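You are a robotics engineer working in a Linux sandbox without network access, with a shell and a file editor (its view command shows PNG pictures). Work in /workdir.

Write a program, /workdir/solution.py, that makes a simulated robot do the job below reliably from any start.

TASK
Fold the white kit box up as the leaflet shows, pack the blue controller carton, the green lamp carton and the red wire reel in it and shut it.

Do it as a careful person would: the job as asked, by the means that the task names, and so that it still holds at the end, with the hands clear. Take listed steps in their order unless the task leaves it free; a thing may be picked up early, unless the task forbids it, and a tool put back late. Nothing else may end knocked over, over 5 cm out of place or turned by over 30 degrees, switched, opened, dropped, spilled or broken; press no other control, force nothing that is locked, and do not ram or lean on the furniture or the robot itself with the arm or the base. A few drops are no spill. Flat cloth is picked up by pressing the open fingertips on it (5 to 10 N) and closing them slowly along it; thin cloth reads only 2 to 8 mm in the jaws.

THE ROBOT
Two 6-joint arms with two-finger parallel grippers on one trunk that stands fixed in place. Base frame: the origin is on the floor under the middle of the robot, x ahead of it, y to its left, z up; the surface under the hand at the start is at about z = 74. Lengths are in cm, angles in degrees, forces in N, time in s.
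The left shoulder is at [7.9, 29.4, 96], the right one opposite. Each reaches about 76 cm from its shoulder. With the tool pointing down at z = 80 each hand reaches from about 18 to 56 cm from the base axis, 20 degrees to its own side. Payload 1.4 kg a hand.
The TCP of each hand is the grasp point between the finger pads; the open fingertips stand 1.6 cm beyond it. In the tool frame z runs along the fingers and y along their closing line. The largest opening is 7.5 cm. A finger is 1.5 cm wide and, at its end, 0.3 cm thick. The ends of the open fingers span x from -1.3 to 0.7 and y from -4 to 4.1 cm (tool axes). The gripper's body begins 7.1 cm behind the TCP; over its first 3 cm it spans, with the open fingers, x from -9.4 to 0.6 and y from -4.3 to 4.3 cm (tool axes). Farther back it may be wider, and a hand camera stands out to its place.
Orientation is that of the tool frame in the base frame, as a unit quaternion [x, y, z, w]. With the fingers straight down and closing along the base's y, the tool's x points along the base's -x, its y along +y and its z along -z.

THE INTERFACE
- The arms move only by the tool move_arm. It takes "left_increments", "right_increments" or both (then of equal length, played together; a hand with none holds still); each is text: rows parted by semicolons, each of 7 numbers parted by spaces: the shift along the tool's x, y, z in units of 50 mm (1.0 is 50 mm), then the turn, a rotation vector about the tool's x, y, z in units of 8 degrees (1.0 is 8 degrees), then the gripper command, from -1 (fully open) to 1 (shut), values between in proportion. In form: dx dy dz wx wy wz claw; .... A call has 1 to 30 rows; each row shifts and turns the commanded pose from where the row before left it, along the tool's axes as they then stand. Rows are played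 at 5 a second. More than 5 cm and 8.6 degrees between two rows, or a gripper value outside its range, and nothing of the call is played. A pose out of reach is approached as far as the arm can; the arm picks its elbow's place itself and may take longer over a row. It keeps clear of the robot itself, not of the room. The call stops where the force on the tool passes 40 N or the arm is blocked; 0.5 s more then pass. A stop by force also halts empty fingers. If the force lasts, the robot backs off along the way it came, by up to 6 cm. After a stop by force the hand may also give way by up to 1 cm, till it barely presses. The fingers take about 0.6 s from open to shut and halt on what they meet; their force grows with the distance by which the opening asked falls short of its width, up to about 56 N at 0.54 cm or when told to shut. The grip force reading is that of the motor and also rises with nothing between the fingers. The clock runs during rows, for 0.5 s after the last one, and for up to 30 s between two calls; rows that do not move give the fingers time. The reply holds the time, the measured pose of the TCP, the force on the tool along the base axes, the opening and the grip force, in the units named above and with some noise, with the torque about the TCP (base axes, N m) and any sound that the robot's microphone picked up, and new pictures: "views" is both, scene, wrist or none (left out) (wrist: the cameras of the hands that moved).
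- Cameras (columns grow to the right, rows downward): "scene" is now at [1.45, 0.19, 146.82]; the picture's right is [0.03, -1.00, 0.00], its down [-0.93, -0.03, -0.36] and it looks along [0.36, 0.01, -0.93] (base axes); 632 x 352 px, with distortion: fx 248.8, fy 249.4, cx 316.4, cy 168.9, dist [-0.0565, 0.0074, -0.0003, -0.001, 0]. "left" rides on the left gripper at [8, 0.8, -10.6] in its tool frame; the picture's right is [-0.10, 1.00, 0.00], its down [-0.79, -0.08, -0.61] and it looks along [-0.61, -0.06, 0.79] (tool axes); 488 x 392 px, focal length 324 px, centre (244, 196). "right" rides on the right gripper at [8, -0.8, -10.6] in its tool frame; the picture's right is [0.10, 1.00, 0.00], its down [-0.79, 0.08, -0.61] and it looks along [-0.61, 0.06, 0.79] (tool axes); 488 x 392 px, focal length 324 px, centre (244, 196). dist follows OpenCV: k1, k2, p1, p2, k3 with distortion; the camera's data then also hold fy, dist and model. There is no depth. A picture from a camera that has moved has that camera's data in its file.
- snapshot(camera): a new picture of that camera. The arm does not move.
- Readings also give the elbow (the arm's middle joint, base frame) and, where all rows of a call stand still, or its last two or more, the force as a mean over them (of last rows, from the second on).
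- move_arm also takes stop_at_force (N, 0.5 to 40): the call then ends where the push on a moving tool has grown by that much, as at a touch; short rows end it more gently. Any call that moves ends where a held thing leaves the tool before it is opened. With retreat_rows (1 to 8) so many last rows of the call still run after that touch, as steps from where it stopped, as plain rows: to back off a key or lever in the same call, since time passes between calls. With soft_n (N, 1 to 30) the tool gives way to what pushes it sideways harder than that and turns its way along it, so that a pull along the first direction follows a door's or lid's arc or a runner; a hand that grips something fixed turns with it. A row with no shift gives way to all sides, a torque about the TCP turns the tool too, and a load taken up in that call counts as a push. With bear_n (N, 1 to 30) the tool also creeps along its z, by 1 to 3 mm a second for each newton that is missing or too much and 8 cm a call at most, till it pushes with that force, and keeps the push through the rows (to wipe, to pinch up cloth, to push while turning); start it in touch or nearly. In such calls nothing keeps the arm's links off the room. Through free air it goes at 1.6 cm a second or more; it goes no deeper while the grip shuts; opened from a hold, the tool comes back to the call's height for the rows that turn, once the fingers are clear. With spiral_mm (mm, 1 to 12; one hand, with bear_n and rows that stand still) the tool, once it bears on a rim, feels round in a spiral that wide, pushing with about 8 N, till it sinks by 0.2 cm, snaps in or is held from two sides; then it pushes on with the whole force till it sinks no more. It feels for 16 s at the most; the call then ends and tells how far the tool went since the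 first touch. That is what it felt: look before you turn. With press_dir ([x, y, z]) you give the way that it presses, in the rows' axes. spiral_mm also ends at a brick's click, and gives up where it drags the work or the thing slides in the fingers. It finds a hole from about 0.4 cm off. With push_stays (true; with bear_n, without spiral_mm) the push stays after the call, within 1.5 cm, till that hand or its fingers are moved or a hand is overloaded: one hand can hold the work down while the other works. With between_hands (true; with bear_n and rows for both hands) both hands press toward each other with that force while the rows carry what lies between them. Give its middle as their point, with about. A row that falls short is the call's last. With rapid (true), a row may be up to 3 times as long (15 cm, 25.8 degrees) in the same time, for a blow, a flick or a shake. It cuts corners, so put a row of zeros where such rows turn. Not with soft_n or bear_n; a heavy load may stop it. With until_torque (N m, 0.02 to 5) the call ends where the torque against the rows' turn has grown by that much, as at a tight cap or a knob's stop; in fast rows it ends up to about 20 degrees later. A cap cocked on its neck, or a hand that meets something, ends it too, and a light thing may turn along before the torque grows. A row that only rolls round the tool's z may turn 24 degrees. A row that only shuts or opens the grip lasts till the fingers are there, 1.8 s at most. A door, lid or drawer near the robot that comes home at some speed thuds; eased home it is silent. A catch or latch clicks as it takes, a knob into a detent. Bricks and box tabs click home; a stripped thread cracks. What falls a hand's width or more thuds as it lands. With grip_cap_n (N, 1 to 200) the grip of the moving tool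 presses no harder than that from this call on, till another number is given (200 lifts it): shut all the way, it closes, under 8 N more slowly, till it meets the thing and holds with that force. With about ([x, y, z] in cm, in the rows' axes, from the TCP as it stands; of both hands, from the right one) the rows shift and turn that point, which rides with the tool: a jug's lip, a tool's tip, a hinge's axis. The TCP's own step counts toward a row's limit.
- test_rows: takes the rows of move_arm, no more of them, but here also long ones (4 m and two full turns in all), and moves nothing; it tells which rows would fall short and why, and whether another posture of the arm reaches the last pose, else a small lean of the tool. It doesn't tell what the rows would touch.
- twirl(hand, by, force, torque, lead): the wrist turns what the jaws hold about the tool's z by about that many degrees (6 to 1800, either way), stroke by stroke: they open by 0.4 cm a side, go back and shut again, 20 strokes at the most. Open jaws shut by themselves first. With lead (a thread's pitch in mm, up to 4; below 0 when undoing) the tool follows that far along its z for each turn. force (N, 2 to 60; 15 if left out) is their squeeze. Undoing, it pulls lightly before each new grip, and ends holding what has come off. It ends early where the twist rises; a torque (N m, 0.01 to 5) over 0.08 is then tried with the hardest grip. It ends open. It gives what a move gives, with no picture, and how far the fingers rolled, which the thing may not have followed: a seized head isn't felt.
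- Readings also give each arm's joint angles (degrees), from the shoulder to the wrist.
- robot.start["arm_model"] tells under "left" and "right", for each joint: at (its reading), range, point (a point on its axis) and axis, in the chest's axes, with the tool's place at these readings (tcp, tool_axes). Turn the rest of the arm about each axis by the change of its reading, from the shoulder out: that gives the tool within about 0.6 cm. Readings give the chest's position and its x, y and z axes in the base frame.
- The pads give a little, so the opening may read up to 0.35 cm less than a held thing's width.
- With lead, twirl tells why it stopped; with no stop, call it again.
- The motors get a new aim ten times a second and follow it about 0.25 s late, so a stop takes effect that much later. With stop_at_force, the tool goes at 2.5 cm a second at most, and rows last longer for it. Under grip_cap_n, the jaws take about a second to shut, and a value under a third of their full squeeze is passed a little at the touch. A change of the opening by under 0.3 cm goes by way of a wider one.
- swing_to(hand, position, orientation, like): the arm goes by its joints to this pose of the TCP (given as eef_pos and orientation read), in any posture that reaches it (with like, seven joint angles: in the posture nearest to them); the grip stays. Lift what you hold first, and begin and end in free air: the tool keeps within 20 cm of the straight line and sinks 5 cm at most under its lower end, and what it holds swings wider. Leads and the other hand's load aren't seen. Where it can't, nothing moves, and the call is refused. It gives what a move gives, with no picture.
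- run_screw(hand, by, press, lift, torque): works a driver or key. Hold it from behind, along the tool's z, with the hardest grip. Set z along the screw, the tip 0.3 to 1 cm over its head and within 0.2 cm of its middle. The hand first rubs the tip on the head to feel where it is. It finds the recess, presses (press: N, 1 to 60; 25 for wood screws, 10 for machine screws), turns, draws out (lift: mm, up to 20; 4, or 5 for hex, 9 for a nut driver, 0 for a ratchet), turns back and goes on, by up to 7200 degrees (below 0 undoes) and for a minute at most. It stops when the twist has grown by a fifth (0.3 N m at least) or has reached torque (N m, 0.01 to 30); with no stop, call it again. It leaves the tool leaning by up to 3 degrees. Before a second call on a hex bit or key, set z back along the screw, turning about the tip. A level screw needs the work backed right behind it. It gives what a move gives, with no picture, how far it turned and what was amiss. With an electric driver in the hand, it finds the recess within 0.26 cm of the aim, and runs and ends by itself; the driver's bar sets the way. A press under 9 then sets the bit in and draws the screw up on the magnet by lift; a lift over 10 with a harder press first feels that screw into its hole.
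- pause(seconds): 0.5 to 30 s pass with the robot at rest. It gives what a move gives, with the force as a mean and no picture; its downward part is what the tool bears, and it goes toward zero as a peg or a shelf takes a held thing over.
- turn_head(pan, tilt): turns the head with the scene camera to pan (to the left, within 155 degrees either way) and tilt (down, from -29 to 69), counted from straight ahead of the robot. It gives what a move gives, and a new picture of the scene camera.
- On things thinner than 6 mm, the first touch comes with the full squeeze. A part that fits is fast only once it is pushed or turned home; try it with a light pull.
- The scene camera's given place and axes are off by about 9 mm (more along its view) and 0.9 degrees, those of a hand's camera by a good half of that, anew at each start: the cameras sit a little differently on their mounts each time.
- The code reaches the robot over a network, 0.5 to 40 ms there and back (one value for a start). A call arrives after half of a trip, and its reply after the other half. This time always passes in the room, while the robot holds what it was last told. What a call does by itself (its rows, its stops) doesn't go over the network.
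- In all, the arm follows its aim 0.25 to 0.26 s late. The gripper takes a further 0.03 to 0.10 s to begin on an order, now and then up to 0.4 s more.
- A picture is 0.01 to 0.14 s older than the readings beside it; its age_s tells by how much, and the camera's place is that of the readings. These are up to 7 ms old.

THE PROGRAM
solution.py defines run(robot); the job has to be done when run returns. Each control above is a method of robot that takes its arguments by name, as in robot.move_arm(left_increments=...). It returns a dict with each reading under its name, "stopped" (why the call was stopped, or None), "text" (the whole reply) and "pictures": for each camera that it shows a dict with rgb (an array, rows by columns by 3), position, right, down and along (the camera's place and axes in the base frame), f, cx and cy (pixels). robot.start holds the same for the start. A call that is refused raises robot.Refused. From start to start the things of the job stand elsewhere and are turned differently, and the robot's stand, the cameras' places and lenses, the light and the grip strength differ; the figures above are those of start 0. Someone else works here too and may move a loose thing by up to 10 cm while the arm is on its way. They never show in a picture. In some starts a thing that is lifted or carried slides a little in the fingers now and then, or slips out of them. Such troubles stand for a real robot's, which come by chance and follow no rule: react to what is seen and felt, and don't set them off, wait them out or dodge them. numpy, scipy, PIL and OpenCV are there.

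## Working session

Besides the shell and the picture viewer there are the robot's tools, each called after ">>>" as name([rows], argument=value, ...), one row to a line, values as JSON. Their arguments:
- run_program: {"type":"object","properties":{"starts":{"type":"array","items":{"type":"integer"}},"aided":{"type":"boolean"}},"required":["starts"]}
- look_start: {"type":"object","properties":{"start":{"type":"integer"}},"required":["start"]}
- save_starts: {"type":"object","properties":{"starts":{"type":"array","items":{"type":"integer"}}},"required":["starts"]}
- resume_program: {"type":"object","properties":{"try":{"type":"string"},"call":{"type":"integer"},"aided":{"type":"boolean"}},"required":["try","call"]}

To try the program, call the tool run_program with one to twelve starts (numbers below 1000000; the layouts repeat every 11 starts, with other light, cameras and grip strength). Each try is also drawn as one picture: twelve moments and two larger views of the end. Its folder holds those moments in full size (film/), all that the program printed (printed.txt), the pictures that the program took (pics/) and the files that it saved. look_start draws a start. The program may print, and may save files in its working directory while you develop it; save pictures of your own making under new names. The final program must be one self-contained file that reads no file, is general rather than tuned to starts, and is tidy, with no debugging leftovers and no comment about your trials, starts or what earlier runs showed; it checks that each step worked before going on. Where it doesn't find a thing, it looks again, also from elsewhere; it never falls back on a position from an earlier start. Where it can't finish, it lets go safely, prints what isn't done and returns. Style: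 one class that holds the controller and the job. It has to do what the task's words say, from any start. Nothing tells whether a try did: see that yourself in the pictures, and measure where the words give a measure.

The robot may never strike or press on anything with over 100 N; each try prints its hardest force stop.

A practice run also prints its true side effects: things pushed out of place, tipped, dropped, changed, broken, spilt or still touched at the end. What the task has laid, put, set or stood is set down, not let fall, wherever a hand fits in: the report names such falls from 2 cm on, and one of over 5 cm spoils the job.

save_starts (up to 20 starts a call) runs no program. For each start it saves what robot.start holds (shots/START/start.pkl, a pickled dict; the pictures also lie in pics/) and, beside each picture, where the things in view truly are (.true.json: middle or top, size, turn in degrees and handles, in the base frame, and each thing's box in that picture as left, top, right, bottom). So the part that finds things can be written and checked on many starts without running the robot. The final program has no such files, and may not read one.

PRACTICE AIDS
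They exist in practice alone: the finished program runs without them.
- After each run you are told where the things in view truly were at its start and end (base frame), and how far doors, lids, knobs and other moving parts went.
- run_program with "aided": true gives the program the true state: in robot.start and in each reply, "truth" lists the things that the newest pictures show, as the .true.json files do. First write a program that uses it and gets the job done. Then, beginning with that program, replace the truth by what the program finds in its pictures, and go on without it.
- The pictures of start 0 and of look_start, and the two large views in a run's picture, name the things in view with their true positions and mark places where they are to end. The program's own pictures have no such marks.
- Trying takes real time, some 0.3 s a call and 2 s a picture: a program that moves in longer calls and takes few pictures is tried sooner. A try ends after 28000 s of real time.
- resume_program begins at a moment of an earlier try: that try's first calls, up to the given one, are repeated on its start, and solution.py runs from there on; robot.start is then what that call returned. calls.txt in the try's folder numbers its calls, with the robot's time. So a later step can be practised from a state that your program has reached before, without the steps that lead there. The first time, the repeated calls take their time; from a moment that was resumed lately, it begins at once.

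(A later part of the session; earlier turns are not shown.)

```bash
cd /workdir && cat src/d_items.py src/g_pack.py src/y_job.py src/z_run.py
```

```text
    def locate(self, *names):
        """Find these items with the head and the hands, if need be from other places."""
        missing = set(names)
        for station in (None, (27, 38, 0), (27, 24, 90), (42, 22, 0), (27, 26, -90)):
            if station:
                x, y, roll = station
                self.travel({hand: (vec(x, y * SIDE[hand], TABLE + 17), tool(level(180 + roll * SIDE[hand])), OPEN)
                             for hand in HANDS})
            for camera in ('scene', 'right', 'left'):
                view = self.view(camera) if missing else None
                for name in sorted(missing):
                    place = self.find_item(view, name)
                    if place is not None:
                        self.items[name] = place
                        missing.remove(name)
            if not missing:
                return self.retire(*HANDS) if station else None
        raise Trouble('not found: ' + ', '.join(sorted(missing)))

    # ---------------------------------------------------------------- carrying the items

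    def obstacles(self, name):
        """Points on the box's edges and on the upper edges of all items but this one."""
        points = [edge_points(panel_frames(self.box, self.bend), np.arange(len(EDGE_POINT)))]
        circle = np.array([level(angle) for angle in range(0, 360, 9)])
        for other, (x, y, yaw) in self.items.items():
            if other != name:
                rim = circle if other == REEL else circle / abs(circle).max(1, keepdims=True)
                points.append((rim * vec(*ITEMS[other], 0) / 2) @ turn(Z, yaw).T + (x, y, TABLE + ITEM_HEIGHT))
        return np.vstack(points)

    def room_for_fingers(self, name, p, R, opening):
        """Whether the fingers can come down to this pose at an item without meeting anything else."""
        x, y, z = ((self.obstacles(name) - p) @ R).T
        return not ((z < -0.4) & (z - 0.8 < x) & (x < 1.1) & (abs(y) < opening / 2 + 0.5 - 0.18 * z)).any()

    def room_for_item(self, name, place):
        """Whether an item can lie at this place, on the table and clear of walls and other items."""
        x, y, z = ((self.obstacles(name) - (*place[:2], TABLE)) @ turn(Z, place[2])).T
        now = self.items[name]
        return (place[0] > min(self.table_edge + 1, now[0]) and abs(place[1]) < max(40, abs(now[1]) + 0.1)
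                and not ((z > 1) & (abs(x) < ITEMS[name][0] / 2) & (abs(y) < ITEMS[name][1] / 2)).any())

    def ground(self, place):
        """The point under an item: on the table, or on the card if it lies on the box."""
        p = vec(*place[:2], TABLE)
        depth, _ = cast(panel_frames(self.box, self.bend), p + Z, -Z[None])
        return p + CARD * Z * (depth[0] < 1)

    def grasps(self, name, place):
        """The hands and axes that can take an item across its width, the most upright first."""
        p, yaw = self.ground(place) + 0.45 * Z, place[2]
        for lean in (0, 8, -8, 16, -16):
            for hand in sorted(HANDS, key=lambda hand: -SIDE[hand] * p[1]):
                inward = unit((self.arm[hand].point[0] - p) * [1, 1, 0])
                ways = [inward, -X, Y, -Y] if name == REEL else [level(yaw), -level(yaw)]
                for camera in sorted(ways, key=lambda way: -way @ inward):
                    R = tool(camera, camera, lean)
                    if (self.room_for_fingers(name, p, R, ITEMS[name][1] + 1.2)
                            and self.reachable(hand, [(p + z * Z, R) for z in (4.5, 0, 7.5)], OPEN) == 3):
                        yield hand, R

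    def draw_in(self, name):
        """Press on an item that cannot be grasped where it lies, and slide it to where it can."""
        place = self.items[name]
        p = self.ground(place) + ITEM_HEIGHT * Z
        hand = 'left' if p[1] > 0 else 'right'
        for length, angle in product((3, 4, 5, 7, 10), sorted(range(-180, 180, 30), key=abs)):
            way = level(angle) * (1 if p[0] < 35 else -1)
            room = [self.room_for_item(name, place + k * way) for k in range(1, length + 2)]
            if not (room == sorted(room) and all(room[-3:])  # it may begin on top of something
                    and all(any(self.grasps(name, place + k * way)) for k in (length - 1.5, length))):
                continue
            for lean, camera in product((15, 30, 0), (-X, -Y * SIDE[hand], Y * SIDE[hand])):
                R = tool(camera, way, lean)
                if (self.reachable(hand, [(p + 6 * Z, R), (p, R), (p + length * way, R)]) == 3
                        and all(self.room_for_fingers(name, p + k * way + Z / 4, R, 0) for k in range(length + 1))):
                    self.travel({hand: (p + 3 * Z, R, 0)}, height=8, grip_cap_n=200)
                    push = -self.press(hand, p, R, 7) * Z
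                    self.go(hand, *[self.pushing(hand, p + k * way, R, push) for k in np.arange(length) + 1.5])
                    self.go(hand, (p + length * way + Z, R), step=0.3)
                    return self.retire(hand)
        raise Trouble(f'the {name} is out of reach')

    def pick(self, name, choose):
        """Take an item. `choose` turns the possible grasps into a hand, its axes and a plan."""
        hand = None
        for _ in range(5):
            before, last = self.items[name], hand
            choice = choose(self.grasps(name, before))
            hand = choice and choice[0]
            if last not in (None, hand):
                self.retire(last)
            if choice is None:
                self.draw_in(name)
                self.locate(name)
                continue
            hand, R, plan = choice
            self.travel({hand: (vec(*before[:2], TABLE + 6.5), R, OPEN)}, height=8, grip_cap_n=200)
            seen = self.find_item(self.view(hand), name)
            if seen is None:
                self.retire(hand)
                self.locate(name)
                continue
            self.items[name] = seen
            twist = wrap(2 * (seen[2] - before[2])) / 2
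            if norm((seen - before)[:2]) < 1.2 and abs(twist) < 8:
                break
        else:
            raise Trouble(f'the {name} cannot be taken')
        p, R = self.ground(seen) + 0.45 * Z, turn(Z, twist) @ R
        above = p + 2.3 * Z
        if not self.room_for_fingers(name, p, R, OPEN + 1):
            above = p + 5.8 * Z
            self.grip(hand, ITEMS[name][1] + 1.2)
        self.go(hand, (p + self.settle(hand, above, R), R), stop_at_force=14)
        self.grip(hand, 0, 14)
        if abs(self.width(hand) + 0.1 - ITEMS[name][1]) > 0.45:
            raise Trouble(f'the {name} is not between the fingers')
        self.carrying = hand, p, R
        return hand, plan

    def release(self, hand, p, R):
        """Set a held item down with the fingertips at p, let go of it and rise."""
        self.move({hand: [(p, R)]}, step=1, stop_at_force=12)
        p, R = self.aim(hand)
        if p[2] > TABLE + 1.6:
            raise Trouble('something is in the way of the item')
        self.carrying = None
        self.grip(hand, min(OPEN, self.width(hand) + 0.9))
        self.go(hand, (p - 2.5 * R[:, 2], R), (p - 2.5 * R[:, 2] + 5 * Z, R), step=2)

    def parking_place(self, name, grasps):
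        """A grasp, and a free place for the item beside the working area with the tool's axes there."""
        obstacles = self.obstacles(name)
        for hand, R in grasps:
            axes = turn(Z, 180 - heading(R[:, 0])) @ R
            for y, x in product((38, 40.5), np.arange(max(self.table_edge + 7, 29), 52)):
                p = vec(x, y * SIDE[hand], TABLE + 0.55)
                if (np.linalg.norm(obstacles - p, axis=1).min() > 5.8
                        and self.reachable(hand, [(p, axes), (p + 10.5 * Z, axes)]) == 2):
                    return hand, R, (p, axes)
        return None

    def park(self, name):
        hand, (p, R) = self.pick(name, lambda grasps: self.parking_place(name, grasps))
        line, obstacles = np.linspace(self.items[name][:2], p[:2], 20), self.obstacles(name)
        passed = np.linalg.norm(obstacles[:, None, :2] - line, axis=2).min(1) < 7
        height = obstacles[passed, 2].max(initial=TABLE + CARD) - TABLE + 1.5
        self.travel({hand: (vec(*p[:2], TABLE + height), R, 0)}, height=height)
        self.release(hand, p, R)
        self.retire(hand)

    def clear_table(self):
        """Put aside all items that lie where the box is to be worked on."""
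        for _ in range(len(self.loose) + 3):
            self.locate(*self.loose)
            near = [name for name in self.loose if abs(self.items[name][1]) < 34]
            if not near:
                return
            self.park(max(near, key=lambda name: abs(self.items[name][1])))
        raise Trouble('the table cannot be cleared')

    # ---------------------------------------------------------------- moving the box

    def slide(self, spots, to):
        """Press on the flat blank at these spots and draw it toward the pose `to`."""
        axes = {hand: tool(-X, SIDE[hand] * Y, 12) for hand in spots}
        self.travel({hand: (spots[hand] + 2 * Z, axes[hand], 0) for hand in spots}, height=7, grip_cap_n=200)
        asked = {hand: self.press(hand, spots[hand], axes[hand], 9) for hand in spots}
        origin, change = self.at(0, 0, 0), to - self.box
        change += (14 * np.sign(change[2]) * Z if len(spots) > 1 else 1.5 * unit(change))  # the arms give
        paths = {hand: [] for hand in spots}
        for part in np.linspace(0, 1, int(norm(change[:2]) + abs(change[2]) / 5) + 3):
            for hand, spot in spots.items():
                p = origin + part * vec(*change[:2], 0) + turn(Z, part * change[2]) @ (spot - origin)
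                paths[hand].append(self.pushing(hand, p, axes[hand], -asked[hand] * Z))
        self.move(paths, wait=1)
        self.move({hand: [(vec(*self.aim(hand)[0][:2], TABLE + 1.3), axes[hand])] for hand in spots}, step=0.3)
        self.box = to
        self.retire(*spots)

    def facing_away(self):
        return vec(max(min(36, self.leaflet - 32), self.table_edge + 6), 0, -90)

    def line_up(self, goal):
        """Slide the flat blank one stroke toward a pose: with one hand to shift it, with two to turn it."""
        shift, spin = (goal - self.box)[:2], wrap(goal[2] - self.box[2])
        middle = self.at(0, 0, CARD)
        if norm(shift) > 6 or abs(spin) < 5:
            hand = 'left' if middle[1] > 0 else 'right'
            spot = middle + 4 * unit((self.arm[hand].point[0] - middle) * [1, 1, 0])
            self.slide({hand: spot}, vec(*goal[:2], self.box[2]))
        else:
            spin = spin / np.ceil(abs(spin) / 46)
            self.slide({hand: middle + 10.5 * SIDE[hand] * level(90 - spin / 2) for hand in HANDS},
                       vec(*goal[:2], self.box[2] + spin))
        self.look(moved=2)


    # ---------------------------------------------------------------- the lid's panels and the packing

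    def fold_flap(self):
        self.station(LID_TO_RIGHT, 3)
        self.fold_up('right', 'flap')

    def fold_wing(self, side):
        self.station(LID_TO_ROBOT, 1.4)
        self.fold_up(OTHER[side], side + ' wing')

    def packing_pose(self, name, hand, R):
        """The pose in which a hand that has taken an item with the axes R sets it down in the box."""
        x, y = PLACES[name]
        camera = self.way({BLUE: -SIDE[hand] * Y, GREEN: X, REEL: self.reel_end * Y}[name])
        return self.at(x, 0.25 + self.reel_end * y, CARD + 0.5), turn(Z, heading(camera) - heading(R[:, 0])) @ R

    def packing_grasp(self, name, grasps):
        for hand, R in grasps:
            p, axes = self.packing_pose(name, hand, R)
            if self.reachable(hand, [(p + 7 * Z, axes), (p, axes)]) == 2:
                return hand, R, R
        return None

    def inside(self, name, place):
        """Whether an item lies on the box's floor, clear of where the wings and the flap go."""
        x, y, _ = (vec(*place[:2], TABLE) - self.at(0, 0, 0)) @ turn(Z, self.box[2])
        half = vec(*ITEMS[name]) / 2
        reach = half if name == REEL else abs(turn(Z, place[2] - self.box[2])[:2, :2]) @ half
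        return abs(x) + reach[0] < 8.0 and abs(y - 0.4) + reach[1] < 5.8

    def pack(self, name):
        self.station(PACKING)
        self.locate(*self.loose)
        self.reel_end = self.reel_end or -np.sign(self.items[REEL][1])
        hand, taken = self.pick(name, lambda grasps: self.packing_grasp(name, grasps))
        p, R = self.packing_pose(name, hand, taken)
        self.travel({hand: (vec(*p[:2], TABLE + 6.9), R, 0)}, height=6.9)
        self.check_place(hand)
        view = self.view(hand)
        view.mask[:] = 0
        tip = self.pose(hand)[0]
        seen = self.find_item(view, name, tip[2] - TABLE - 0.45)
        if seen is None or norm(seen[:2] - tip[:2]) > 2.5:
            raise Trouble(f'the {name} has shifted in the fingers')
        p, R = self.packing_pose(name, hand, taken)
        along = level(heading(R[:, 0]))
        p -= along * (along[:2] @ (seen[:2] - tip[:2]))
        self.release(hand, p + self.settle(hand, p + 6.1 * Z, R), R)
        seen = self.find_item(self.view(hand), name, CARD)
        self.retire(hand)
        if seen is None:
            seen = self.find_item(self.view('scene'), name, CARD)
        if seen is None or not self.inside(name, seen):
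            raise Trouble(f'the {name} does not lie in its place in the box')
        self.items[name] = seen
        self.loose.remove(name)
    # ---------------------------------------------------------------- the job

    def prepare(self):
        self.persist(self.survey)
        self.persist(self.calibrate)
        self.persist(self.clear_table)
        self.persist(self.station, self.facing_away())
        self.persist(self.calibrate)

    def steps(self):
        return [('make room', self.prepare),
                ('fold the left side', lambda: self.persist(self.fold_side, 'left')),
                ('fold the right side', lambda: self.persist(self.fold_side, 'right')),
                ('fold the front ears', lambda: self.persist(self.fold_ears, 'front')),
                ('fold the back ears', lambda: self.persist(self.fold_ears, 'back')),
                ('fold the double front wall', lambda: self.persist(self.fold_front)),
                ('fold the flap', lambda: self.persist(self.fold_flap)),
                ('fold the right wing', lambda: self.persist(self.fold_wing, 'right')),
                ('fold the left wing', lambda: self.persist(self.fold_wing, 'left')),
                *[(f'pack the {name}', lambda name=name: self.persist(self.pack, name)) for name in ITEMS],
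                ('shut the lid', lambda: self.persist(self.shut_lid))]

    def work(self):
        steps = self.steps()
        for done, (_, step) in enumerate(steps):
            self.working = {}
            try:
                step()
            except Trouble as trouble:
                print(f'Stopped: {trouble}. Not done: ' + '; '.join(text for text, _ in steps[done:]) + '.')
                return
        print('The kit box is folded, packed and shut.')


def run(robot):
    KitBoxPacker(robot).work()
```

>>> run_program(starts=[48,49,50,51,52,53,54,55,56,57,58,59], aided=true)

```text
start 48: the program ran to its end; ended at 3395 s after 2161 calls; force stops 2, the hardest at 40 N; side effects: none; picture: runs/081_start48/film.png
truly, at the start (base frame, cm): white kit box middle [42.6, 12.9, 74.1], turned -117.0 degrees; blue controller carton middle [47.0, 43.5, 74.9], turned 15.0 degrees; white kit box inside top [42.7, 12.8, 74.3], turned -117.0 degrees; green lamp carton middle [42.5, -18.2, 74.9], turned -95.0 degrees; red wire reel middle [56.6, -14.8, 74.9], turned 71.0 degrees; white kit box wall top middle [31.8, 18.4, 74.1], turned to -0.0 degrees (shut 90.0, open 0.0); white kit box inner wall middle [29.2, 19.7, 74.1], turned to -0.0 degrees (shut 90.0, open 0.0); white kit box front wall middle [34.3, 17.1, 74.1], turned to -0.0 degrees (shut 90.0, open 0.0); white kit box right front ear middle [29.2, 7.1, 74.1], turned to -0.0 degrees (shut 90.0, open 0.0); white kit box left front ear middle [39.4, 27.1, 74.1], turned to -0.0 degrees (shut 90.0, open 0.0); white kit box right side middle [37.5, 2.9, 74.1], turned to -0.0 degrees (shut 90.0, open 0.0); white kit box left side middle [47.6, 22.9, 74.1], turned to -0.0 degrees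 (shut 90.0, open 0.0); white kit box back wall middle [50.8, 8.7, 74.1], turned to -0.0 degrees (shut 90.0, open 0.0); white kit box right back ear middle [45.7, -1.2, 74.1], turned to 0.0 degrees (shut 90.0, open 0.0); white kit box left back ear middle [55.8, 18.7, 74.1], turned to 0.0 degrees (shut 90.0, open 0.0); white kit box lid middle [58.5, 4.8, 74.1], turned to -0.0 degrees (shut 90.0, open 0.0)
truly, at the end (base frame, cm): white kit box middle [35.4, 3.5, 74.2], turned 175.0 degrees; blue controller carton middle [47.0, 43.5, 74.9], turned 15.0 degrees; white kit box inside top [35.4, 3.3, 74.3], turned 175.0 degrees; green lamp carton middle [32.6, -38.1, 74.9], turned -180.0 degrees; red wire reel middle [41.8, -37.4, 74.9], turned 159.0 degrees; white kit box lid flap middle [33.3, -22.6, 74.7], turned to 14.6 degrees (shut 90.0, open 0.0); white kit box wall top middle [35.9, 9.8, 79.3], turned to 84.7 degrees (shut 90.0, open 0.0); white kit box lid middle [33.9, -14.4, 74.1], turned to 0.0 degrees (shut 90.0, open 0.0); white kit box inner wall middle [35.9, 9.4, 76.8], turned to 94.5 degrees (shut 90.0, open 0.0); white kit box right lid wing middle [23.9, -13.9, 74.2], turned to 0.4 degrees (shut 90.0, open 0.0); white kit box left lid wing middle [44.0, -15.5, 74.2], turned to 0.4 degrees (shut 90.0, open 0.0); white kit box right side middle [26.7, 4.2, 76.7], turned to 89.1 degrees (shut 90.0, open 0.0); white kit box back wall middle [34.6, -5.7, 74.2], turned to -0.0 degrees (shut 90.0, open 0.0); white kit box right back ear middle [29.0, -2.6, 76.7], turned to 85.9 degrees (shut 90.0, open 0.0); white kit box left back ear middle [40.6, -3.6, 76.7], turned to 84.8 degrees (shut 90.0, open 0.0); white kit box left side middle [44.0, 2.8,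 76.7], turned to 90.1 degrees (shut 90.0, open 0.0)
truly, parts that move: white kit box wall top turns from 90 (shut) to 0 (open) degrees: -0 at the start, -0.7 to 97.4 on the way, 84.7 at the end; white kit box inner wall turns from 90 (shut) to 0 (open) degrees: -0 at the start, -0 to 107.5 on the way, 94.5 at the end; white kit box front wall turns from 90 (shut) to 0 (open) degrees: -0 at the start, -1.6 to 90.6 on the way, 89.5 at the end; white kit box right front ear turns from 90 (shut) to 0 (open) degrees: -0 at the start, -59.2 to 159.1 on the way, 89.6 at the end; white kit box left front ear turns from 90 (shut) to 0 (open) degrees: -0 at the start, -51 to 155.7 on the way, 89.6 at the end; white kit box right side turns from 90 (shut) to 0 (open) degrees: -0 at the start, -0 to 155.2 on the way, 89.1 at the end; white kit box left side turns from 90 (shut) to 0 (open) degrees: -0 at the start, -0 to 152.8 on the way, 90.1 at the end; white kit box back wall turns from 90 (shut) to 0 (open) degrees: -0 at the start, -1.6 to 1.1 on the way, -0 at the end
FAILED the flap does not stay up

start 49: the program ran to its end; ended at 1484 s after 924 calls; force stops 1, the hardest at 40 N; side effects: none; picture: runs/081_start49/film.png
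truly, at the start (base frame, cm): white kit box middle [43.0, 6.1, 74.1], turned -113.0 degrees; blue controller carton middle [37.4, 38.9, 74.9], turned 71.0 degrees; white kit box inside top [43.1, 6.0, 74.3], turned -113.0 degrees; green lamp carton middle [31.7, -10.3, 74.9], turned 168.0 degrees; red wire reel middle [46.1, -22.7, 74.9], turned -59.0 degrees; white kit box left front ear middle [38.8, 20.0, 74.1], turned to -0.0 degrees (shut 90.0, open 0.0); white kit box inner wall middle [29.2, 11.9, 74.1], turned to -0.0 degrees (shut 90.0, open 0.0); white kit box wall top middle [31.8, 10.8, 74.1], turned to -0.0 degrees (shut 90.0, open 0.0); white kit box front wall middle [34.5, 9.6, 74.1], turned to -0.0 degrees (shut 90.0, open 0.0); white kit box left side middle [47.3, 16.4, 74.1], turned to -0.0 degrees (shut 90.0, open 0.0); white kit box right front ear middle [30.1, -0.7, 74.1], turned to -0.0 degrees (shut 90.0, open 0.0); white kit box right side middle [38.6, -4.3, 74.1], turned to -0.0 degrees (shut 90.0, open 0.0); white kit box left back ear middle [55.8, 12.9, 74.1], turned to 0.0 degrees (shut 90.0, open 0.0); white kit box back wall middle [51.5, 2.5, 74.1], turned to -0.0 degrees (shut 90.0, open 0.0); white kit box right back ear middle [47.1, -7.8, 74.1], turned to 0.0 degrees (shut 90.0, open 0.0); white kit box left lid wing middle [63.7, 8.4, 74.1], turned to 0.0 degrees (shut 90.0, open 0.0)
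truly, at the end (base frame, cm): white kit box middle [36.5, 2.9, 74.1], turned 180.0 degrees; blue controller carton middle [40.3, 2.6, 75.2], turned -90.0 degrees; white kit box inside top [36.5, 2.8, 74.3], turned 180.0 degrees; green lamp carton middle [33.2, 4.9, 75.2], turned 180.0 degrees; red wire reel middle [33.0, 0.0, 75.2], turned 39.0 degrees; white kit box wall top middle [36.6, 9.3, 79.3], turned to 89.0 degrees (shut 90.0, open 0.0); white kit box front wall middle [36.6, 9.6, 76.7], turned to 89.4 degrees (shut 90.0, open 0.0); white kit box inner wall middle [36.6, 8.9, 76.7], turned to 90.2 degrees (shut 90.0, open 0.0); white kit box lid flap middle [36.6, 8.5, 76.6], turned to 84.8 degrees (shut 90.0, open 0.0); white kit box back wall middle [36.5, -3.8, 76.7], turned to 87.7 degrees (shut 90.0, open 0.0); white kit box lid middle [36.5, 2.2, 79.0], turned to 94.9 degrees (shut 90.0, open 0.0); white kit box right back ear middle [30.7, -3.3, 76.7], turned to 89.5 degrees (shut 90.0, open 0.0); white kit box right side middle [27.9, 3.0, 76.7], turned to 90.0 degrees (shut 90.0, open 0.0); white kit box right lid wing middle [28.4, 2.5, 77.1], turned to 93.0 degrees (shut 90.0, open 0.0); white kit box left back ear middle [42.3, -3.4, 76.7], turned to 89.5 degrees (shut 90.0, open 0.0); white kit box left side middle [45.2, 2.9, 76.7], turned to 89.7 degrees (shut 90.0, open 0.0)
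truly, parts that move: white kit box left front ear turns from 90 (shut) to 0 (open) degrees: -0 at the start, -59 to 155.6 on the way, 89.6 at the end; white kit box inner wall turns from 90 (shut) to 0 (open) degrees: -0 at the start, -0 to 109.7 on the way, 90.2 at the end; white kit box wall top turns from 90 (shut) to 0 (open) degrees: -0 at the start, -0.1 to 97 on the way, 89 at the end; white kit box front wall turns from 90 (shut) to 0 (open) degrees: -0 at the start, -1.6 to 90.6 on the way, 89.4 at the end; white kit box left side turns from 90 (shut) to 0 (open) degrees: -0 at the start, -0 to 155.1 on the way, 89.7 at the end; white kit box right front ear turns from 90 (shut) to 0 (open) degrees: -0 at the start, -53.1 to 159.8 on the way, 89.6 at the end; white kit box right side turns from 90 (shut) to 0 (open) degrees: -0 at the start, -0 to 153.3 on the way, 90 at the end; white kit box left back ear turns from 90 (shut) to 0 (open) degrees: 0 at the start, -59 to 155.6 on the way, 89.5 at the end

start 50: the program ran to its end; ended at 1496 s after 919 calls; force stops 0; side effects: none; picture: runs/081_start50/film.png
truly, at the start (base frame, cm): white kit box middle [40.4, -2.8, 74.1], turned -69.0 degrees; blue controller carton middle [35.5, 17.3, 74.9], turned 165.0 degrees; white kit box inside top [40.6, -2.7, 74.3], turned -69.0 degrees; green lamp carton middle [49.6, -23.9, 74.9], turned -169.0 degrees; red wire reel middle [25.4, -31.4, 74.9], turned -29.0 degrees; white kit box right front ear middle [35.8, -16.6, 74.1], turned to -0.0 degrees (shut 90.0, open 0.0); white kit box left front ear middle [27.7, 4.3, 74.1], turned to -0.0 degrees (shut 90.0, open 0.0); white kit box inner wall middle [26.4, -8.2, 74.1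], turned to -0.0 degrees (shut 90.0, open 0.0); white kit box left side middle [36.4, 7.7, 74.1], turned to -0.0 degrees (shut 90.0, open 0.0); white kit box wall top middle [29.1, -7.1, 74.1], turned to -0.0 degrees (shut 90.0, open 0.0); white kit box right side middle [44.4, -13.3, 74.1], turned to -0.0 degrees (shut 90.0, open 0.0); white kit box front wall middle [31.8, -6.1, 74.1], turned to -0.0 degrees (shut 90.0, open 0.0); white kit box left back ear middle [44.9, 11.0, 74.1], turned to 0.0 degrees (shut 90.0, open 0.0); white kit box right back ear middle [53.0, -9.9, 74.1], turned to 0.0 degrees (shut 90.0, open 0.0); white kit box back wall middle [49.0, 0.5, 74.1], turned to -0.0 degrees (shut 90.0, open 0.0); white kit box left lid wing middle [53.8, 13.2, 74.1], turned to 0.0 degrees (shut 90.0, open 0.0)
truly, at the end (base frame, cm): white kit box middle [36.4, 1.8, 74.1], turned -180.0 degrees; blue controller carton middle [40.3, 1.2, 75.2], turned 91.0 degrees; white kit box inside top [36.4, 1.6, 74.3], turned -180.0 degrees; green lamp carton middle [33.2, 3.8, 75.2], turned -180.0 degrees; red wire reel middle [33.0, -1.2, 75.2], turned 80.0 degrees; white kit box wall top middle [36.4, 8.2, 79.3], turned to 83.6 degrees (shut 90.0, open 0.0); white kit box front wall middle [36.4, 8.5, 76.7], turned to 89.5 degrees (shut 90.0, open 0.0); white kit box inner wall middle [36.4, 7.8, 76.8], turned to 95.5 degrees (shut 90.0, open 0.0); white kit box lid flap middle [36.4, 7.3, 76.7], turned to 85.6 degrees (shut 90.0, open 0.0); white kit box back wall middle [36.5, -5.0, 76.7], turned to 87.7 degrees (shut 90.0, open 0.0); white kit box right back ear middle [30.6, -4.6, 76.7], turned to 89.5 degrees (shut 90.0, open 0.0); white kit box left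 back ear middle [42.3, -4.5, 76.7], turned to 89.5 degrees (shut 90.0, open 0.0); white kit box lid middle [36.4, 1.1, 79.0], turned to 94.2 degrees (shut 90.0, open 0.0); white kit box right side middle [27.8, 1.8, 76.7], turned to 89.7 degrees (shut 90.0, open 0.0); white kit box right lid wing middle [28.3, 1.3, 77.1], turned to 92.8 degrees (shut 90.0, open 0.0); white kit box left lid wing middle [44.5, 1.4, 77.2], turned to 95.2 degrees (shut 90.0, open 0.0)
truly, parts that move: white kit box right front ear turns from 90 (shut) to 0 (open) degrees: -0 at the start, -39.8 to 159.7 on the way, 89.6 at the end; white kit box left front ear turns from 90 (shut) to 0 (open) degrees: -0 at the start, -39.2 to 159.3 on the way, 89.6 at the end; white kit box inner wall turns from 90 (shut) to 0 (open) degrees: -0 at the start, -0 to 109.1 on the way, 95.5 at the end; white kit box left side turns from 90 (shut) to 0 (open) degrees: -0 at the start, -0 to 149.7 on the way, 89.7 at the end; white kit box wall top turns from 90 (shut) to 0 (open) degrees: -0 at the start, -0.6 to 87 on the way, 83.6 at the end; white kit box right side turns from 90 (shut) to 0 (open) degrees: -0 at the start, -0 to 149.8 on the way, 89.7 at the end; white kit box front wall turns from 90 (shut) to 0 (open) degrees: -0 at the start, -2.6 to 91.3 on the way, 89.5 at the end; white kit box left back ear turns from 90 (shut) to 0 (open) degrees: 0 at the start, -39.1 to 150.7 on the way, 89.5 at the end

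start 51: the program ran to its end; ended at 1631 s after 1023 calls; force stops 1, the hardest at 40 N; side effects: none; picture: runs/081_start51/film.png
truly, at the start (base frame, cm): white kit box middle [49.0, -3.1, 74.1], turned -178.0 degrees; blue controller carton middle [34.0, 22.0, 74.9], turned 58.0 degrees; white kit box inside top [49.0, -3.2, 74.3], turned -178.0 degrees; green lamp carton middle [30.5, -11.0, 74.9], turned 61.0 degrees; red wire reel middle [38.3, -33.2, 74.9], turned 127.0 degrees; white kit box right front ear middle [37.6, 5.9, 74.1], turned to -0.0 degrees (shut 90.0, open 0.0); white kit box right back ear middle [38.1, -12.6, 74.1], turned to 0.0 degrees (shut 90.0, open 0.0); white kit box right lid wing middle [39.4, -21.6, 74.1], turned to 0.0 degrees (shut 90.0, open 0.0); white kit box right side middle [37.8, -3.4, 74.1], turned to -0.0 degrees (shut 90.0, open 0.0); white kit box back wall middle [49.3, -12.3, 74.1], turned to -0.0 degrees (shut 90.0, open 0.0); white kit box lid middle [49.5, -21.0, 74.1], turned to -0.0 degrees (shut 90.0, open 0.0); white kit box wall top middle [48.7, 9.0, 74.1], turned to -0.0 degrees (shut 90.0, open 0.0); white kit box inner wall middle [48.6, 11.9, 74.1], turned to -0.0 degrees (shut 90.0, open 0.0); white kit box front wall middle [48.8, 6.1, 74.1], turned to -0.0 degrees (shut 90.0, open 0.0); white kit box lid flap middle [49.7, -29.2, 74.1], turned to 0.0 degrees (shut 90.0, open 0.0); white kit box left lid wing middle [59.6, -21.0, 74.1], turned to 0.0 degrees (shut 90.0, open 0.0)
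truly, at the end (base frame, cm): white kit box middle [36.2, 2.6, 74.1], turned -179.0 degrees; blue controller carton middle [40.2, 1.9, 75.2], turned -89.0 degrees; white kit box inside top [36.2, 2.4, 74.3], turned -179.0 degrees; green lamp carton middle [32.8, 4.5, 75.2], turned 1.0 degrees; red wire reel middle [32.9, -0.5, 75.2], turned -119.0 degrees; white kit box wall top middle [36.2, 8.9, 79.3], turned to 79.1 degrees (shut 90.0, open 0.0); white kit box front wall middle [36.2, 9.3, 76.7], turned to 89.6 degrees (shut 90.0, open 0.0); white kit box inner wall middle [36.2, 8.5, 76.9], turned to 100.0 degrees (shut 90.0, open 0.0); white kit box lid flap middle [36.2, 8.1, 76.8], turned to 85.8 degrees (shut 90.0, open 0.0); white kit box back wall middle [36.3, -4.2, 76.7], turned to 87.6 degrees (shut 90.0, open 0.0); white kit box right back ear middle [30.5, -3.8, 76.7], turned to 89.5 degrees (shut 90.0, open 0.0); white kit box lid middle [36.2, 1.9, 79.1], turned to 93.9 degrees (shut 90.0, open 0.0); white kit box right side middle [27.6, 2.5, 76.7], turned to 89.7 degrees (shut 90.0, open 0.0); white kit box right lid wing middle [28.1, 2.0, 77.2], turned to 91.9 degrees (shut 90.0, open 0.0); white kit box left back ear middle [42.1, -3.7, 76.7], turned to 89.5 degrees (shut 90.0, open 0.0); white kit box left lid wing middle [44.2, 2.2, 77.2], turned to 97.0 degrees (shut 90.0, open 0.0)
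truly, parts that move: white kit box right front ear turns from 90 (shut) to 0 (open) degrees: -0 at the start, -46.7 to 159 on the way, 89.6 at the end; white kit box right back ear turns from 90 (shut) to 0 (open) degrees: 0 at the start, -46.7 to 159.1 on the way, 89.5 at the end; white kit box right lid wing turns from 90 (shut) to 0 (open) degrees: 0 at the start, 0 to 162.2 on the way, 91.9 at the end; white kit box right side turns from 90 (shut) to 0 (open) degrees: -0 at the start, -0 to 151.6 on the way, 89.7 at the end; white kit box back wall turns from 90 (shut) to 0 (open) degrees: -0 at the start, -3.6 to 90.5 on the way, 87.6 at the end; white kit box lid turns from 90 (shut) to 0 (open) degrees: -0 at the start, -7.4 to 93.9 on the way, 93.9 at the end; white kit box wall top turns from 90 (shut) to 0 (open) degrees: -0 at the start, -0.5 to 86.5 on the way, 79.1 at the end; white kit box inner wall turns from 90 (shut) to 0 (open) degrees: -0 at the start, -0.1 to 108.3 on the way, 100 at the end

start 52: the program ran to its end; ended at 1522 s after 956 calls; force stops 0; side effects: none; picture: runs/081_start52/film.png
truly, at the start (base frame, cm): white kit box middle [45.1, 12.5, 74.1], turned -46.0 degrees; blue controller carton middle [22.5, 1.0, 74.9], turned -106.0 degrees; white kit box inside top [45.2, 12.7, 74.3], turned -46.0 degrees; green lamp carton middle [50.6, -18.0, 74.9], turned 44.0 degrees; red wire reel middle [32.2, -11.5, 74.9], turned -117.0 degrees; white kit box left front ear middle [30.7, 14.2, 74.1], turned to -0.0 degrees (shut 90.0, open 0.0); white kit box inner wall middle [34.3, 2.2, 74.1], turned to -0.0 degrees (shut 90.0, open 0.0); white kit box wall top middle [36.3, 4.2, 74.1], turned to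 -0.0 degrees (shut 90.0, open 0.0); white kit box front wall middle [38.4, 6.2, 74.1], turned to -0.0 degrees (shut 90.0, open 0.0); white kit box right front ear middle [46.1, -2.0, 74.1], turned to -0.0 degrees (shut 90.0, open 0.0); white kit box left side middle [37.3, 20.6, 74.1], turned to -0.0 degrees (shut 90.0, open 0.0); white kit box left back ear middle [44.0, 27.0, 74.1], turned to 0.0 degrees (shut 90.0, open 0.0); white kit box right side middle [52.8, 4.4, 74.1], turned to -0.0 degrees (shut 90.0, open 0.0); white kit box back wall middle [51.7, 18.9, 74.1], turned to -0.0 degrees (shut 90.0, open 0.0); white kit box right back ear middle [59.5, 10.8, 74.1], turned to 0.0 degrees (shut 90.0, open 0.0); white kit box left lid wing middle [51.3, 32.4, 74.1], turned to 0.0 degrees (shut 90.0, open 0.0)
truly, at the end (base frame, cm): white kit box middle [35.9, 2.7, 74.1], turned -180.0 degrees; blue controller carton middle [39.7, 2.2, 75.2], turned -90.0 degrees; white kit box inside top [35.9, 2.5, 74.3], turned -180.0 degrees; green lamp carton middle [32.8, 4.8, 75.2], turned 0.0 degrees; red wire reel middle [32.5, -0.4, 75.2], turned -37.0 degrees; white kit box wall top middle [35.9, 9.0, 79.3], turned to 82.9 degrees (shut 90.0, open 0.0); white kit box front wall middle [35.9, 9.3, 76.7], turned to 89.5 degrees (shut 90.0, open 0.0); white kit box inner wall middle [35.9, 8.6, 76.8], turned to 96.2 degrees (shut 90.0, open 0.0); white kit box lid flap middle [35.9, 8.2, 76.7], turned to 85.5 degrees (shut 90.0, open 0.0); white kit box back wall middle [35.9, -4.1, 76.7], turned to 87.7 degrees (shut 90.0, open 0.0); white kit box right back ear middle [30.1, -3.7, 76.7], turned to 89.5 degrees (shut 90.0, open 0.0); white kit box lid middle [35.9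, 2.0, 79.0], turned to 94.3 degrees (shut 90.0, open 0.0); white kit box left back ear middle [41.8, -3.7, 76.7], turned to 89.5 degrees (shut 90.0, open 0.0); white kit box right side middle [27.3, 2.6, 76.7], turned to 89.8 degrees (shut 90.0, open 0.0); white kit box right lid wing middle [27.8, 2.1, 77.1], turned to 92.6 degrees (shut 90.0, open 0.0); white kit box left side middle [44.6, 2.7, 76.7], turned to 89.7 degrees (shut 90.0, open 0.0)
truly, parts that move: white kit box left front ear turns from 90 (shut) to 0 (open) degrees: -0 at the start, -49.9 to 157.7 on the way, 89.6 at the end; white kit box inner wall turns from 90 (shut) to 0 (open) degrees: -0 at the start, -0 to 109 on the way, 96.2 at the end; white kit box wall top turns from 90 (shut) to 0 (open) degrees: -0 at the start, -0 to 86 on the way, 82.9 at the end; white kit box front wall turns from 90 (shut) to 0 (open) degrees: -0 at the start, -1.5 to 91 on the way, 89.5 at the end; white kit box right front ear turns from 90 (shut) to 0 (open) degrees: -0 at the start, -61.4 to 158.9 on the way, 89.6 at the end; white kit box left side turns from 90 (shut) to 0 (open) degrees: -0 at the start, -0 to 152.5 on the way, 89.7 at the end; white kit box left back ear turns from 90 (shut) to 0 (open) degrees: 0 at the start, -49.8 to 151.3 on the way, 89.5 at the end; white kit box right side turns from 90 (shut) to 0 (open) degrees: -0 at the start, -0 to 155.8 on the way, 89.8 at the end

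start 53: the program ran to its end; ended at 1498 s after 916 calls; force stops 0; side effects: none; picture: runs/081_start53/film.png
truly, at the start (base frame, cm): white kit box middle [52.8, -9.4, 74.1], turned -26.0 degrees; blue controller carton middle [35.3, 11.2, 74.9], turned 138.0 degrees; white kit box inside top [52.9, -9.2, 74.3], turned -26.0 degrees; green lamp carton middle [34.2, 0.1, 74.9], turned 168.0 degrees; red wire reel middle [30.2, -31.0, 74.9], turned 76.0 degrees; white kit box left front ear middle [38.6, -12.7, 74.1], turned to -0.0 degrees (shut 90.0, open 0.0); white kit box inner wall middle [46.1, -22.8, 74.1], turned to -0.0 degrees (shut 90.0, open 0.0); white kit box wall top middle [47.4, -20.2, 74.1], turned to -0.0 degrees (shut 90.0, open 0.0); white kit box left side middle [42.7, -4.4, 74.1], turned to -0.0 degrees (shut 90.0, open 0.0); white kit box front wall middle [48.7, -17.6, 74.1], turned to -0.0 degrees (shut 90.0, open 0.0); white kit box left back ear middle [46.8, 3.8, 74.1], turned to 0.0 degrees (shut 90.0, open 0.0); white kit box left lid wing middle [51.8, 11.5, 74.1], turned to 0.0 degrees (shut 90.0, open 0.0); white kit box right front ear middle [58.7, -22.6, 74.1], turned to -0.0 degrees (shut 90.0, open 0.0); white kit box back wall middle [56.9, -1.1, 74.1], turned to -0.0 degrees (shut 90.0, open 0.0); white kit box right side middle [62.8, -14.3, 74.1], turned to -0.0 degrees (shut 90.0, open 0.0); white kit box lid middle [60.8, 6.7, 74.1], turned to -0.0 degrees (shut 90.0, open 0.0)
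truly, at the end (base frame, cm): white kit box middle [36.4, 2.5, 74.1], turned -178.0 degrees; blue controller carton middle [40.1, 1.8, 75.2], turned 92.0 degrees; white kit box inside top [36.4, 2.3, 74.3], turned -178.0 degrees; green lamp carton middle [32.9, 4.3, 75.2], turned -178.0 degrees; red wire reel middle [33.0, -0.6, 75.2], turned -173.0 degrees; white kit box wall top middle [36.1, 8.8, 79.3], turned to 84.5 degrees (shut 90.0, open 0.0); white kit box front wall middle [36.1, 9.1, 76.7], turned to 89.5 degrees (shut 90.0, open 0.0); white kit box inner wall middle [36.2, 8.4, 76.8], turned to 94.6 degrees (shut 90.0, open 0.0); white kit box lid flap middle [36.2, 8.0, 77.0], turned to 86.5 degrees (shut 90.0, open 0.0); white kit box right back ear middle [30.8, -4.1, 76.7], turned to 89.5 degrees (shut 90.0, open 0.0); white kit box back wall middle [36.6, -4.3, 76.7], turned to 87.6 degrees (shut 90.0, open 0.0); white kit box left back ear middle [42.4, -3.7, 76.7], turned to 89.4 degrees (shut 90.0, open 0.0); white kit box lid middle [36.4, 1.7, 79.2], turned to 93.2 degrees (shut 90.0, open 0.0); white kit box right side middle [27.7, 2.1, 76.7], turned to 89.7 degrees (shut 90.0, open 0.0); white kit box right lid wing middle [28.3, 1.7, 77.3], turned to 94.2 degrees (shut 90.0, open 0.0); white kit box left lid wing middle [44.5, 2.3, 77.3], turned to 92.3 degrees (shut 90.0, open 0.0)
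truly, parts that move: white kit box left front ear turns from 90 (shut) to 0 (open) degrees: -0 at the start, -45 to 157.9 on the way, 89.6 at the end; white kit box inner wall turns from 90 (shut) to 0 (open) degrees: -0 at the start, -0 to 107.9 on the way, 94.6 at the end; white kit box wall top turns from 90 (shut) to 0 (open) degrees: -0 at the start, -0.4 to 90.1 on the way, 84.5 at the end; white kit box left side turns from 90 (shut) to 0 (open) degrees: -0 at the start, -0 to 151.1 on the way, 89.6 at the end; white kit box front wall turns from 90 (shut) to 0 (open) degrees: -0 at the start, -1.9 to 91.1 on the way, 89.5 at the end; white kit box left back ear turns from 90 (shut) to 0 (open) degrees: 0 at the start, -45 to 154.5 on the way, 89.4 at the end; white kit box left lid wing turns from 90 (shut) to 0 (open) degrees: 0 at the start, 0 to 162 on the way, 92.3 at the end; white kit box right front ear turns from 90 (shut) to 0 (open) degrees: -0 at the start, -43.9 to 159 on the way, 89.6 at the end

start 54: the program ran to its end; ended at 1526 s after 957 calls; force stops 2, the hardest at 40 N; side effects: none; picture: runs/081_start54/film.png
truly, at the start (base frame, cm): white kit box middle [41.7, -10.6, 74.1], turned -49.0 degrees; blue controller carton middle [23.9, 26.0, 74.9], turned -136.0 degrees; white kit box inside top [41.8, -10.5, 74.3], turned -49.0 degrees; green lamp carton middle [31.7, -44.0, 74.9], turned -171.0 degrees; red wire reel middle [43.5, -38.0, 74.9], turned -107.0 degrees; white kit box left side middle [34.4, -2.1, 74.1], turned to -0.0 degrees (shut 90.0, open 0.0); white kit box left front ear middle [27.4, -8.1, 74.1], turned to -0.0 degrees (shut 90.0, open 0.0); white kit box left back ear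 middle [41.4, 3.9, 74.1], turned to 0.0 degrees (shut 90.0, open 0.0); white kit box front wall middle [34.7, -16.6, 74.1], turned to -0.0 degrees (shut 90.0, open 0.0); white kit box wall top middle [32.5, -18.5, 74.1], turned to -0.0 degrees (shut 90.0, open 0.0); white kit box inner wall middle [30.3, -20.3, 74.1], turned to -0.0 degrees (shut 90.0, open 0.0); white kit box back wall middle [48.7, -4.6, 74.1], turned to -0.0 degrees (shut 90.0, open 0.0); white kit box left lid wing middle [48.9, 8.9, 74.1], turned to 0.0 degrees (shut 90.0, open 0.0); white kit box lid middle [55.3, 1.0, 74.1], turned to -0.0 degrees (shut 90.0, open 0.0); white kit box right side middle [49.0, -19.1, 74.1], turned to -0.0 degrees (shut 90.0, open 0.0); white kit box right front ear middle [41.9, -25.1, 74.1], turned to -0.0 degrees (shut 90.0, open 0.0)
truly, at the end (base frame, cm): white kit box middle [36.3, 2.3, 74.1], turned 180.0 degrees; blue controller carton middle [40.1, 1.8, 75.2], turned 90.0 degrees; white kit box inside top [36.3, 2.1, 74.3], turned 180.0 degrees; green lamp carton middle [33.0, 4.5, 75.2], turned 180.0 degrees; red wire reel middle [32.6, -0.4, 75.2], turned -6.0 degrees; white kit box wall top middle [36.3, 8.6, 79.3], turned to 85.7 degrees (shut 90.0, open 0.0); white kit box front wall middle [36.3, 9.0, 76.7], turned to 89.5 degrees (shut 90.0, open 0.0); white kit box inner wall middle [36.3, 8.3, 76.8], turned to 93.5 degrees (shut 90.0, open 0.0); white kit box lid flap middle [36.3, 7.8, 76.6], turned to 84.8 degrees (shut 90.0, open 0.0); white kit box back wall middle [36.2, -4.5, 76.7], turned to 87.7 degrees (shut 90.0, open 0.0); white kit box right back ear middle [30.4, -4.0, 76.7], turned to 89.6 degrees (shut 90.0, open 0.0); white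 kit box lid middle [36.3, 1.6, 79.0], turned to 94.9 degrees (shut 90.0, open 0.0); white kit box right side middle [27.6, 2.3, 76.7], turned to 89.7 degrees (shut 90.0, open 0.0); white kit box left back ear middle [42.0, -4.1, 76.7], turned to 89.5 degrees (shut 90.0, open 0.0); white kit box left side middle [44.9, 2.2, 76.7], turned to 90.0 degrees (shut 90.0, open 0.0); white kit box left lid wing middle [44.3, 1.7, 77.1], turned to 93.6 degrees (shut 90.0, open 0.0)
truly, parts that move: white kit box left side turns from 90 (shut) to 0 (open) degrees: -0 at the start, -0 to 153.5 on the way, 90 at the end; white kit box left front ear turns from 90 (shut) to 0 (open) degrees: -0 at the start, -53.3 to 157.3 on the way, 89.6 at the end; white kit box left back ear turns from 90 (shut) to 0 (open) degrees: 0 at the start, -53.2 to 155.4 on the way, 89.5 at the end; white kit box front wall turns from 90 (shut) to 0 (open) degrees: -0 at the start, -1.8 to 90.7 on the way, 89.5 at the end; white kit box wall top turns from 90 (shut) to 0 (open) degrees: -0 at the start, -0.7 to 97.1 on the way, 85.7 at the end; white kit box inner wall turns from 90 (shut) to 0 (open) degrees: -0 at the start, -0.1 to 106 on the way, 93.5 at the end; white kit box back wall turns from 90 (shut) to 0 (open) degrees: -0 at the start, -3.6 to 90.5 on the way, 87.7 at the end; white kit box left lid wing turns from 90 (shut) to 0 (open) degrees: 0 at the start, 0 to 164.6 on the way, 93.6 at the end

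start 55: the program ran to its end; ended at 1573 s after 961 calls; force stops 0; side effects: none; picture: runs/081_start55/film.png
truly, at the start (base frame, cm): white kit box middle [41.4, 5.3, 74.1], turned -72.0 degrees; blue controller carton middle [48.2, 29.4, 74.9], turned 101.0 degrees; white kit box inside top [41.6, 5.4, 74.3], turned -72.0 degrees; green lamp carton middle [53.8, -11.6, 74.9], turned 55.0 degrees; red wire reel middle [38.1, -16.1, 74.9], turned -119.0 degrees; white kit box left front ear middle [29.2, 13.2, 74.1], turned to -0.0 degrees (shut 90.0, open 0.0); white kit box inner wall middle [27.1, 0.8, 74.1], turned to -0.0 degrees (shut 90.0, open 0.0); white kit box wall top middle [29.9, 1.7, 74.1], turned to -0.0 degrees (shut 90.0, open 0.0); white kit box front wall middle [32.6, 2.5, 74.1], turned to -0.0 degrees (shut 90.0, open 0.0); white kit box left side middle [38.0, 16.0, 74.1], turned to -0.0 degrees (shut 90.0, open 0.0); white kit box right front ear middle [36.0, -8.1, 74.1], turned to -0.0 degrees (shut 90.0, open 0.0); white kit box left back ear middle [46.8, 18.8, 74.1], turned to 0.0 degrees (shut 90.0, open 0.0); white kit box right side middle [44.8, -5.4, 74.1], turned to -0.0 degrees (shut 90.0, open 0.0); white kit box back wall middle [50.2, 8.1, 74.1], turned to -0.0 degrees (shut 90.0, open 0.0); white kit box right back ear middle [53.5, -2.6, 74.1], turned to 0.0 degrees (shut 90.0, open 0.0); white kit box left lid wing middle [55.7, 20.4, 74.1], turned to 0.0 degrees (shut 90.0, open 0.0)
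truly, at the end (base frame, cm): white kit box middle [36.6, 2.9, 74.1], turned -178.0 degrees; blue controller carton middle [40.5, 2.3, 75.2], turned 93.0 degrees; white kit box inside top [36.6, 2.7, 74.3], turned -178.0 degrees; green lamp carton middle [33.7, 4.9, 75.2], turned 2.0 degrees; red wire reel middle [33.4, -0.5, 75.2], turned -36.0 degrees; white kit box wall top middle [36.4, 9.2, 79.3], turned to 88.0 degrees (shut 90.0, open 0.0); white kit box front wall middle [36.4, 9.6, 76.7], turned to 89.4 degrees (shut 90.0, open 0.0); white kit box inner wall middle [36.5, 8.8, 76.8], turned to 91.2 degrees (shut 90.0, open 0.0); white kit box lid flap middle [36.5, 8.4, 77.1], turned to 87.0 degrees (shut 90.0, open 0.0); white kit box right back ear middle [31.0, -3.6, 76.7], turned to 89.4 degrees (shut 90.0, open 0.0); white kit box back wall middle [36.8, -3.9, 76.7], turned to 87.5 degrees (shut 90.0, open 0.0); white kit box lid middle [36.7, 2.2, 79.2], turned to 92.7 degrees (shut 90.0, open 0.0); white kit box right lid wing middle [28.6, 2.2, 77.3], turned to 93.6 degrees (shut 90.0, open 0.0); white kit box right side middle [28.0, 2.6, 76.7], turned to 89.6 degrees (shut 90.0, open 0.0); white kit box left back ear middle [42.6, -3.3, 76.7], turned to 89.5 degrees (shut 90.0, open 0.0); white kit box left lid wing middle [44.7, 2.7, 77.3], turned to 94.4 degrees (shut 90.0, open 0.0)
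truly, parts that move: white kit box left front ear turns from 90 (shut) to 0 (open) degrees: -0 at the start, -50.9 to 158 on the way, 89.6 at the end; white kit box inner wall turns from 90 (shut) to 0 (open) degrees: -0 at the start, -0 to 108.3 on the way, 91.2 at the end; white kit box wall top turns from 90 (shut) to 0 (open) degrees: -0 at the start, -0.3 to 97.3 on the way, 88 at the end; white kit box front wall turns from 90 (shut) to 0 (open) degrees: -0 at the start, -0.7 to 90.6 on the way, 89.4 at the end; white kit box left side turns from 90 (shut) to 0 (open) degrees: -0 at the start, -0 to 152.8 on the way, 90 at the end; white kit box right front ear turns from 90 (shut) to 0 (open) degrees: -0 at the start, -54.4 to 159.6 on the way, 89.6 at the end; white kit box left back ear turns from 90 (shut) to 0 (open) degrees: 0 at the start, -50.9 to 154.3 on the way, 89.5 at the end; white kit box right side turns from 90 (shut) to 0 (open) degrees: -0 at the start, -0 to 153.8 on the way, 89.6 at the end

start 56: the program ran to its end; ended at 1638 s after 1018 calls; force stops 0; side effects: none; picture: runs/081_start56/film.png
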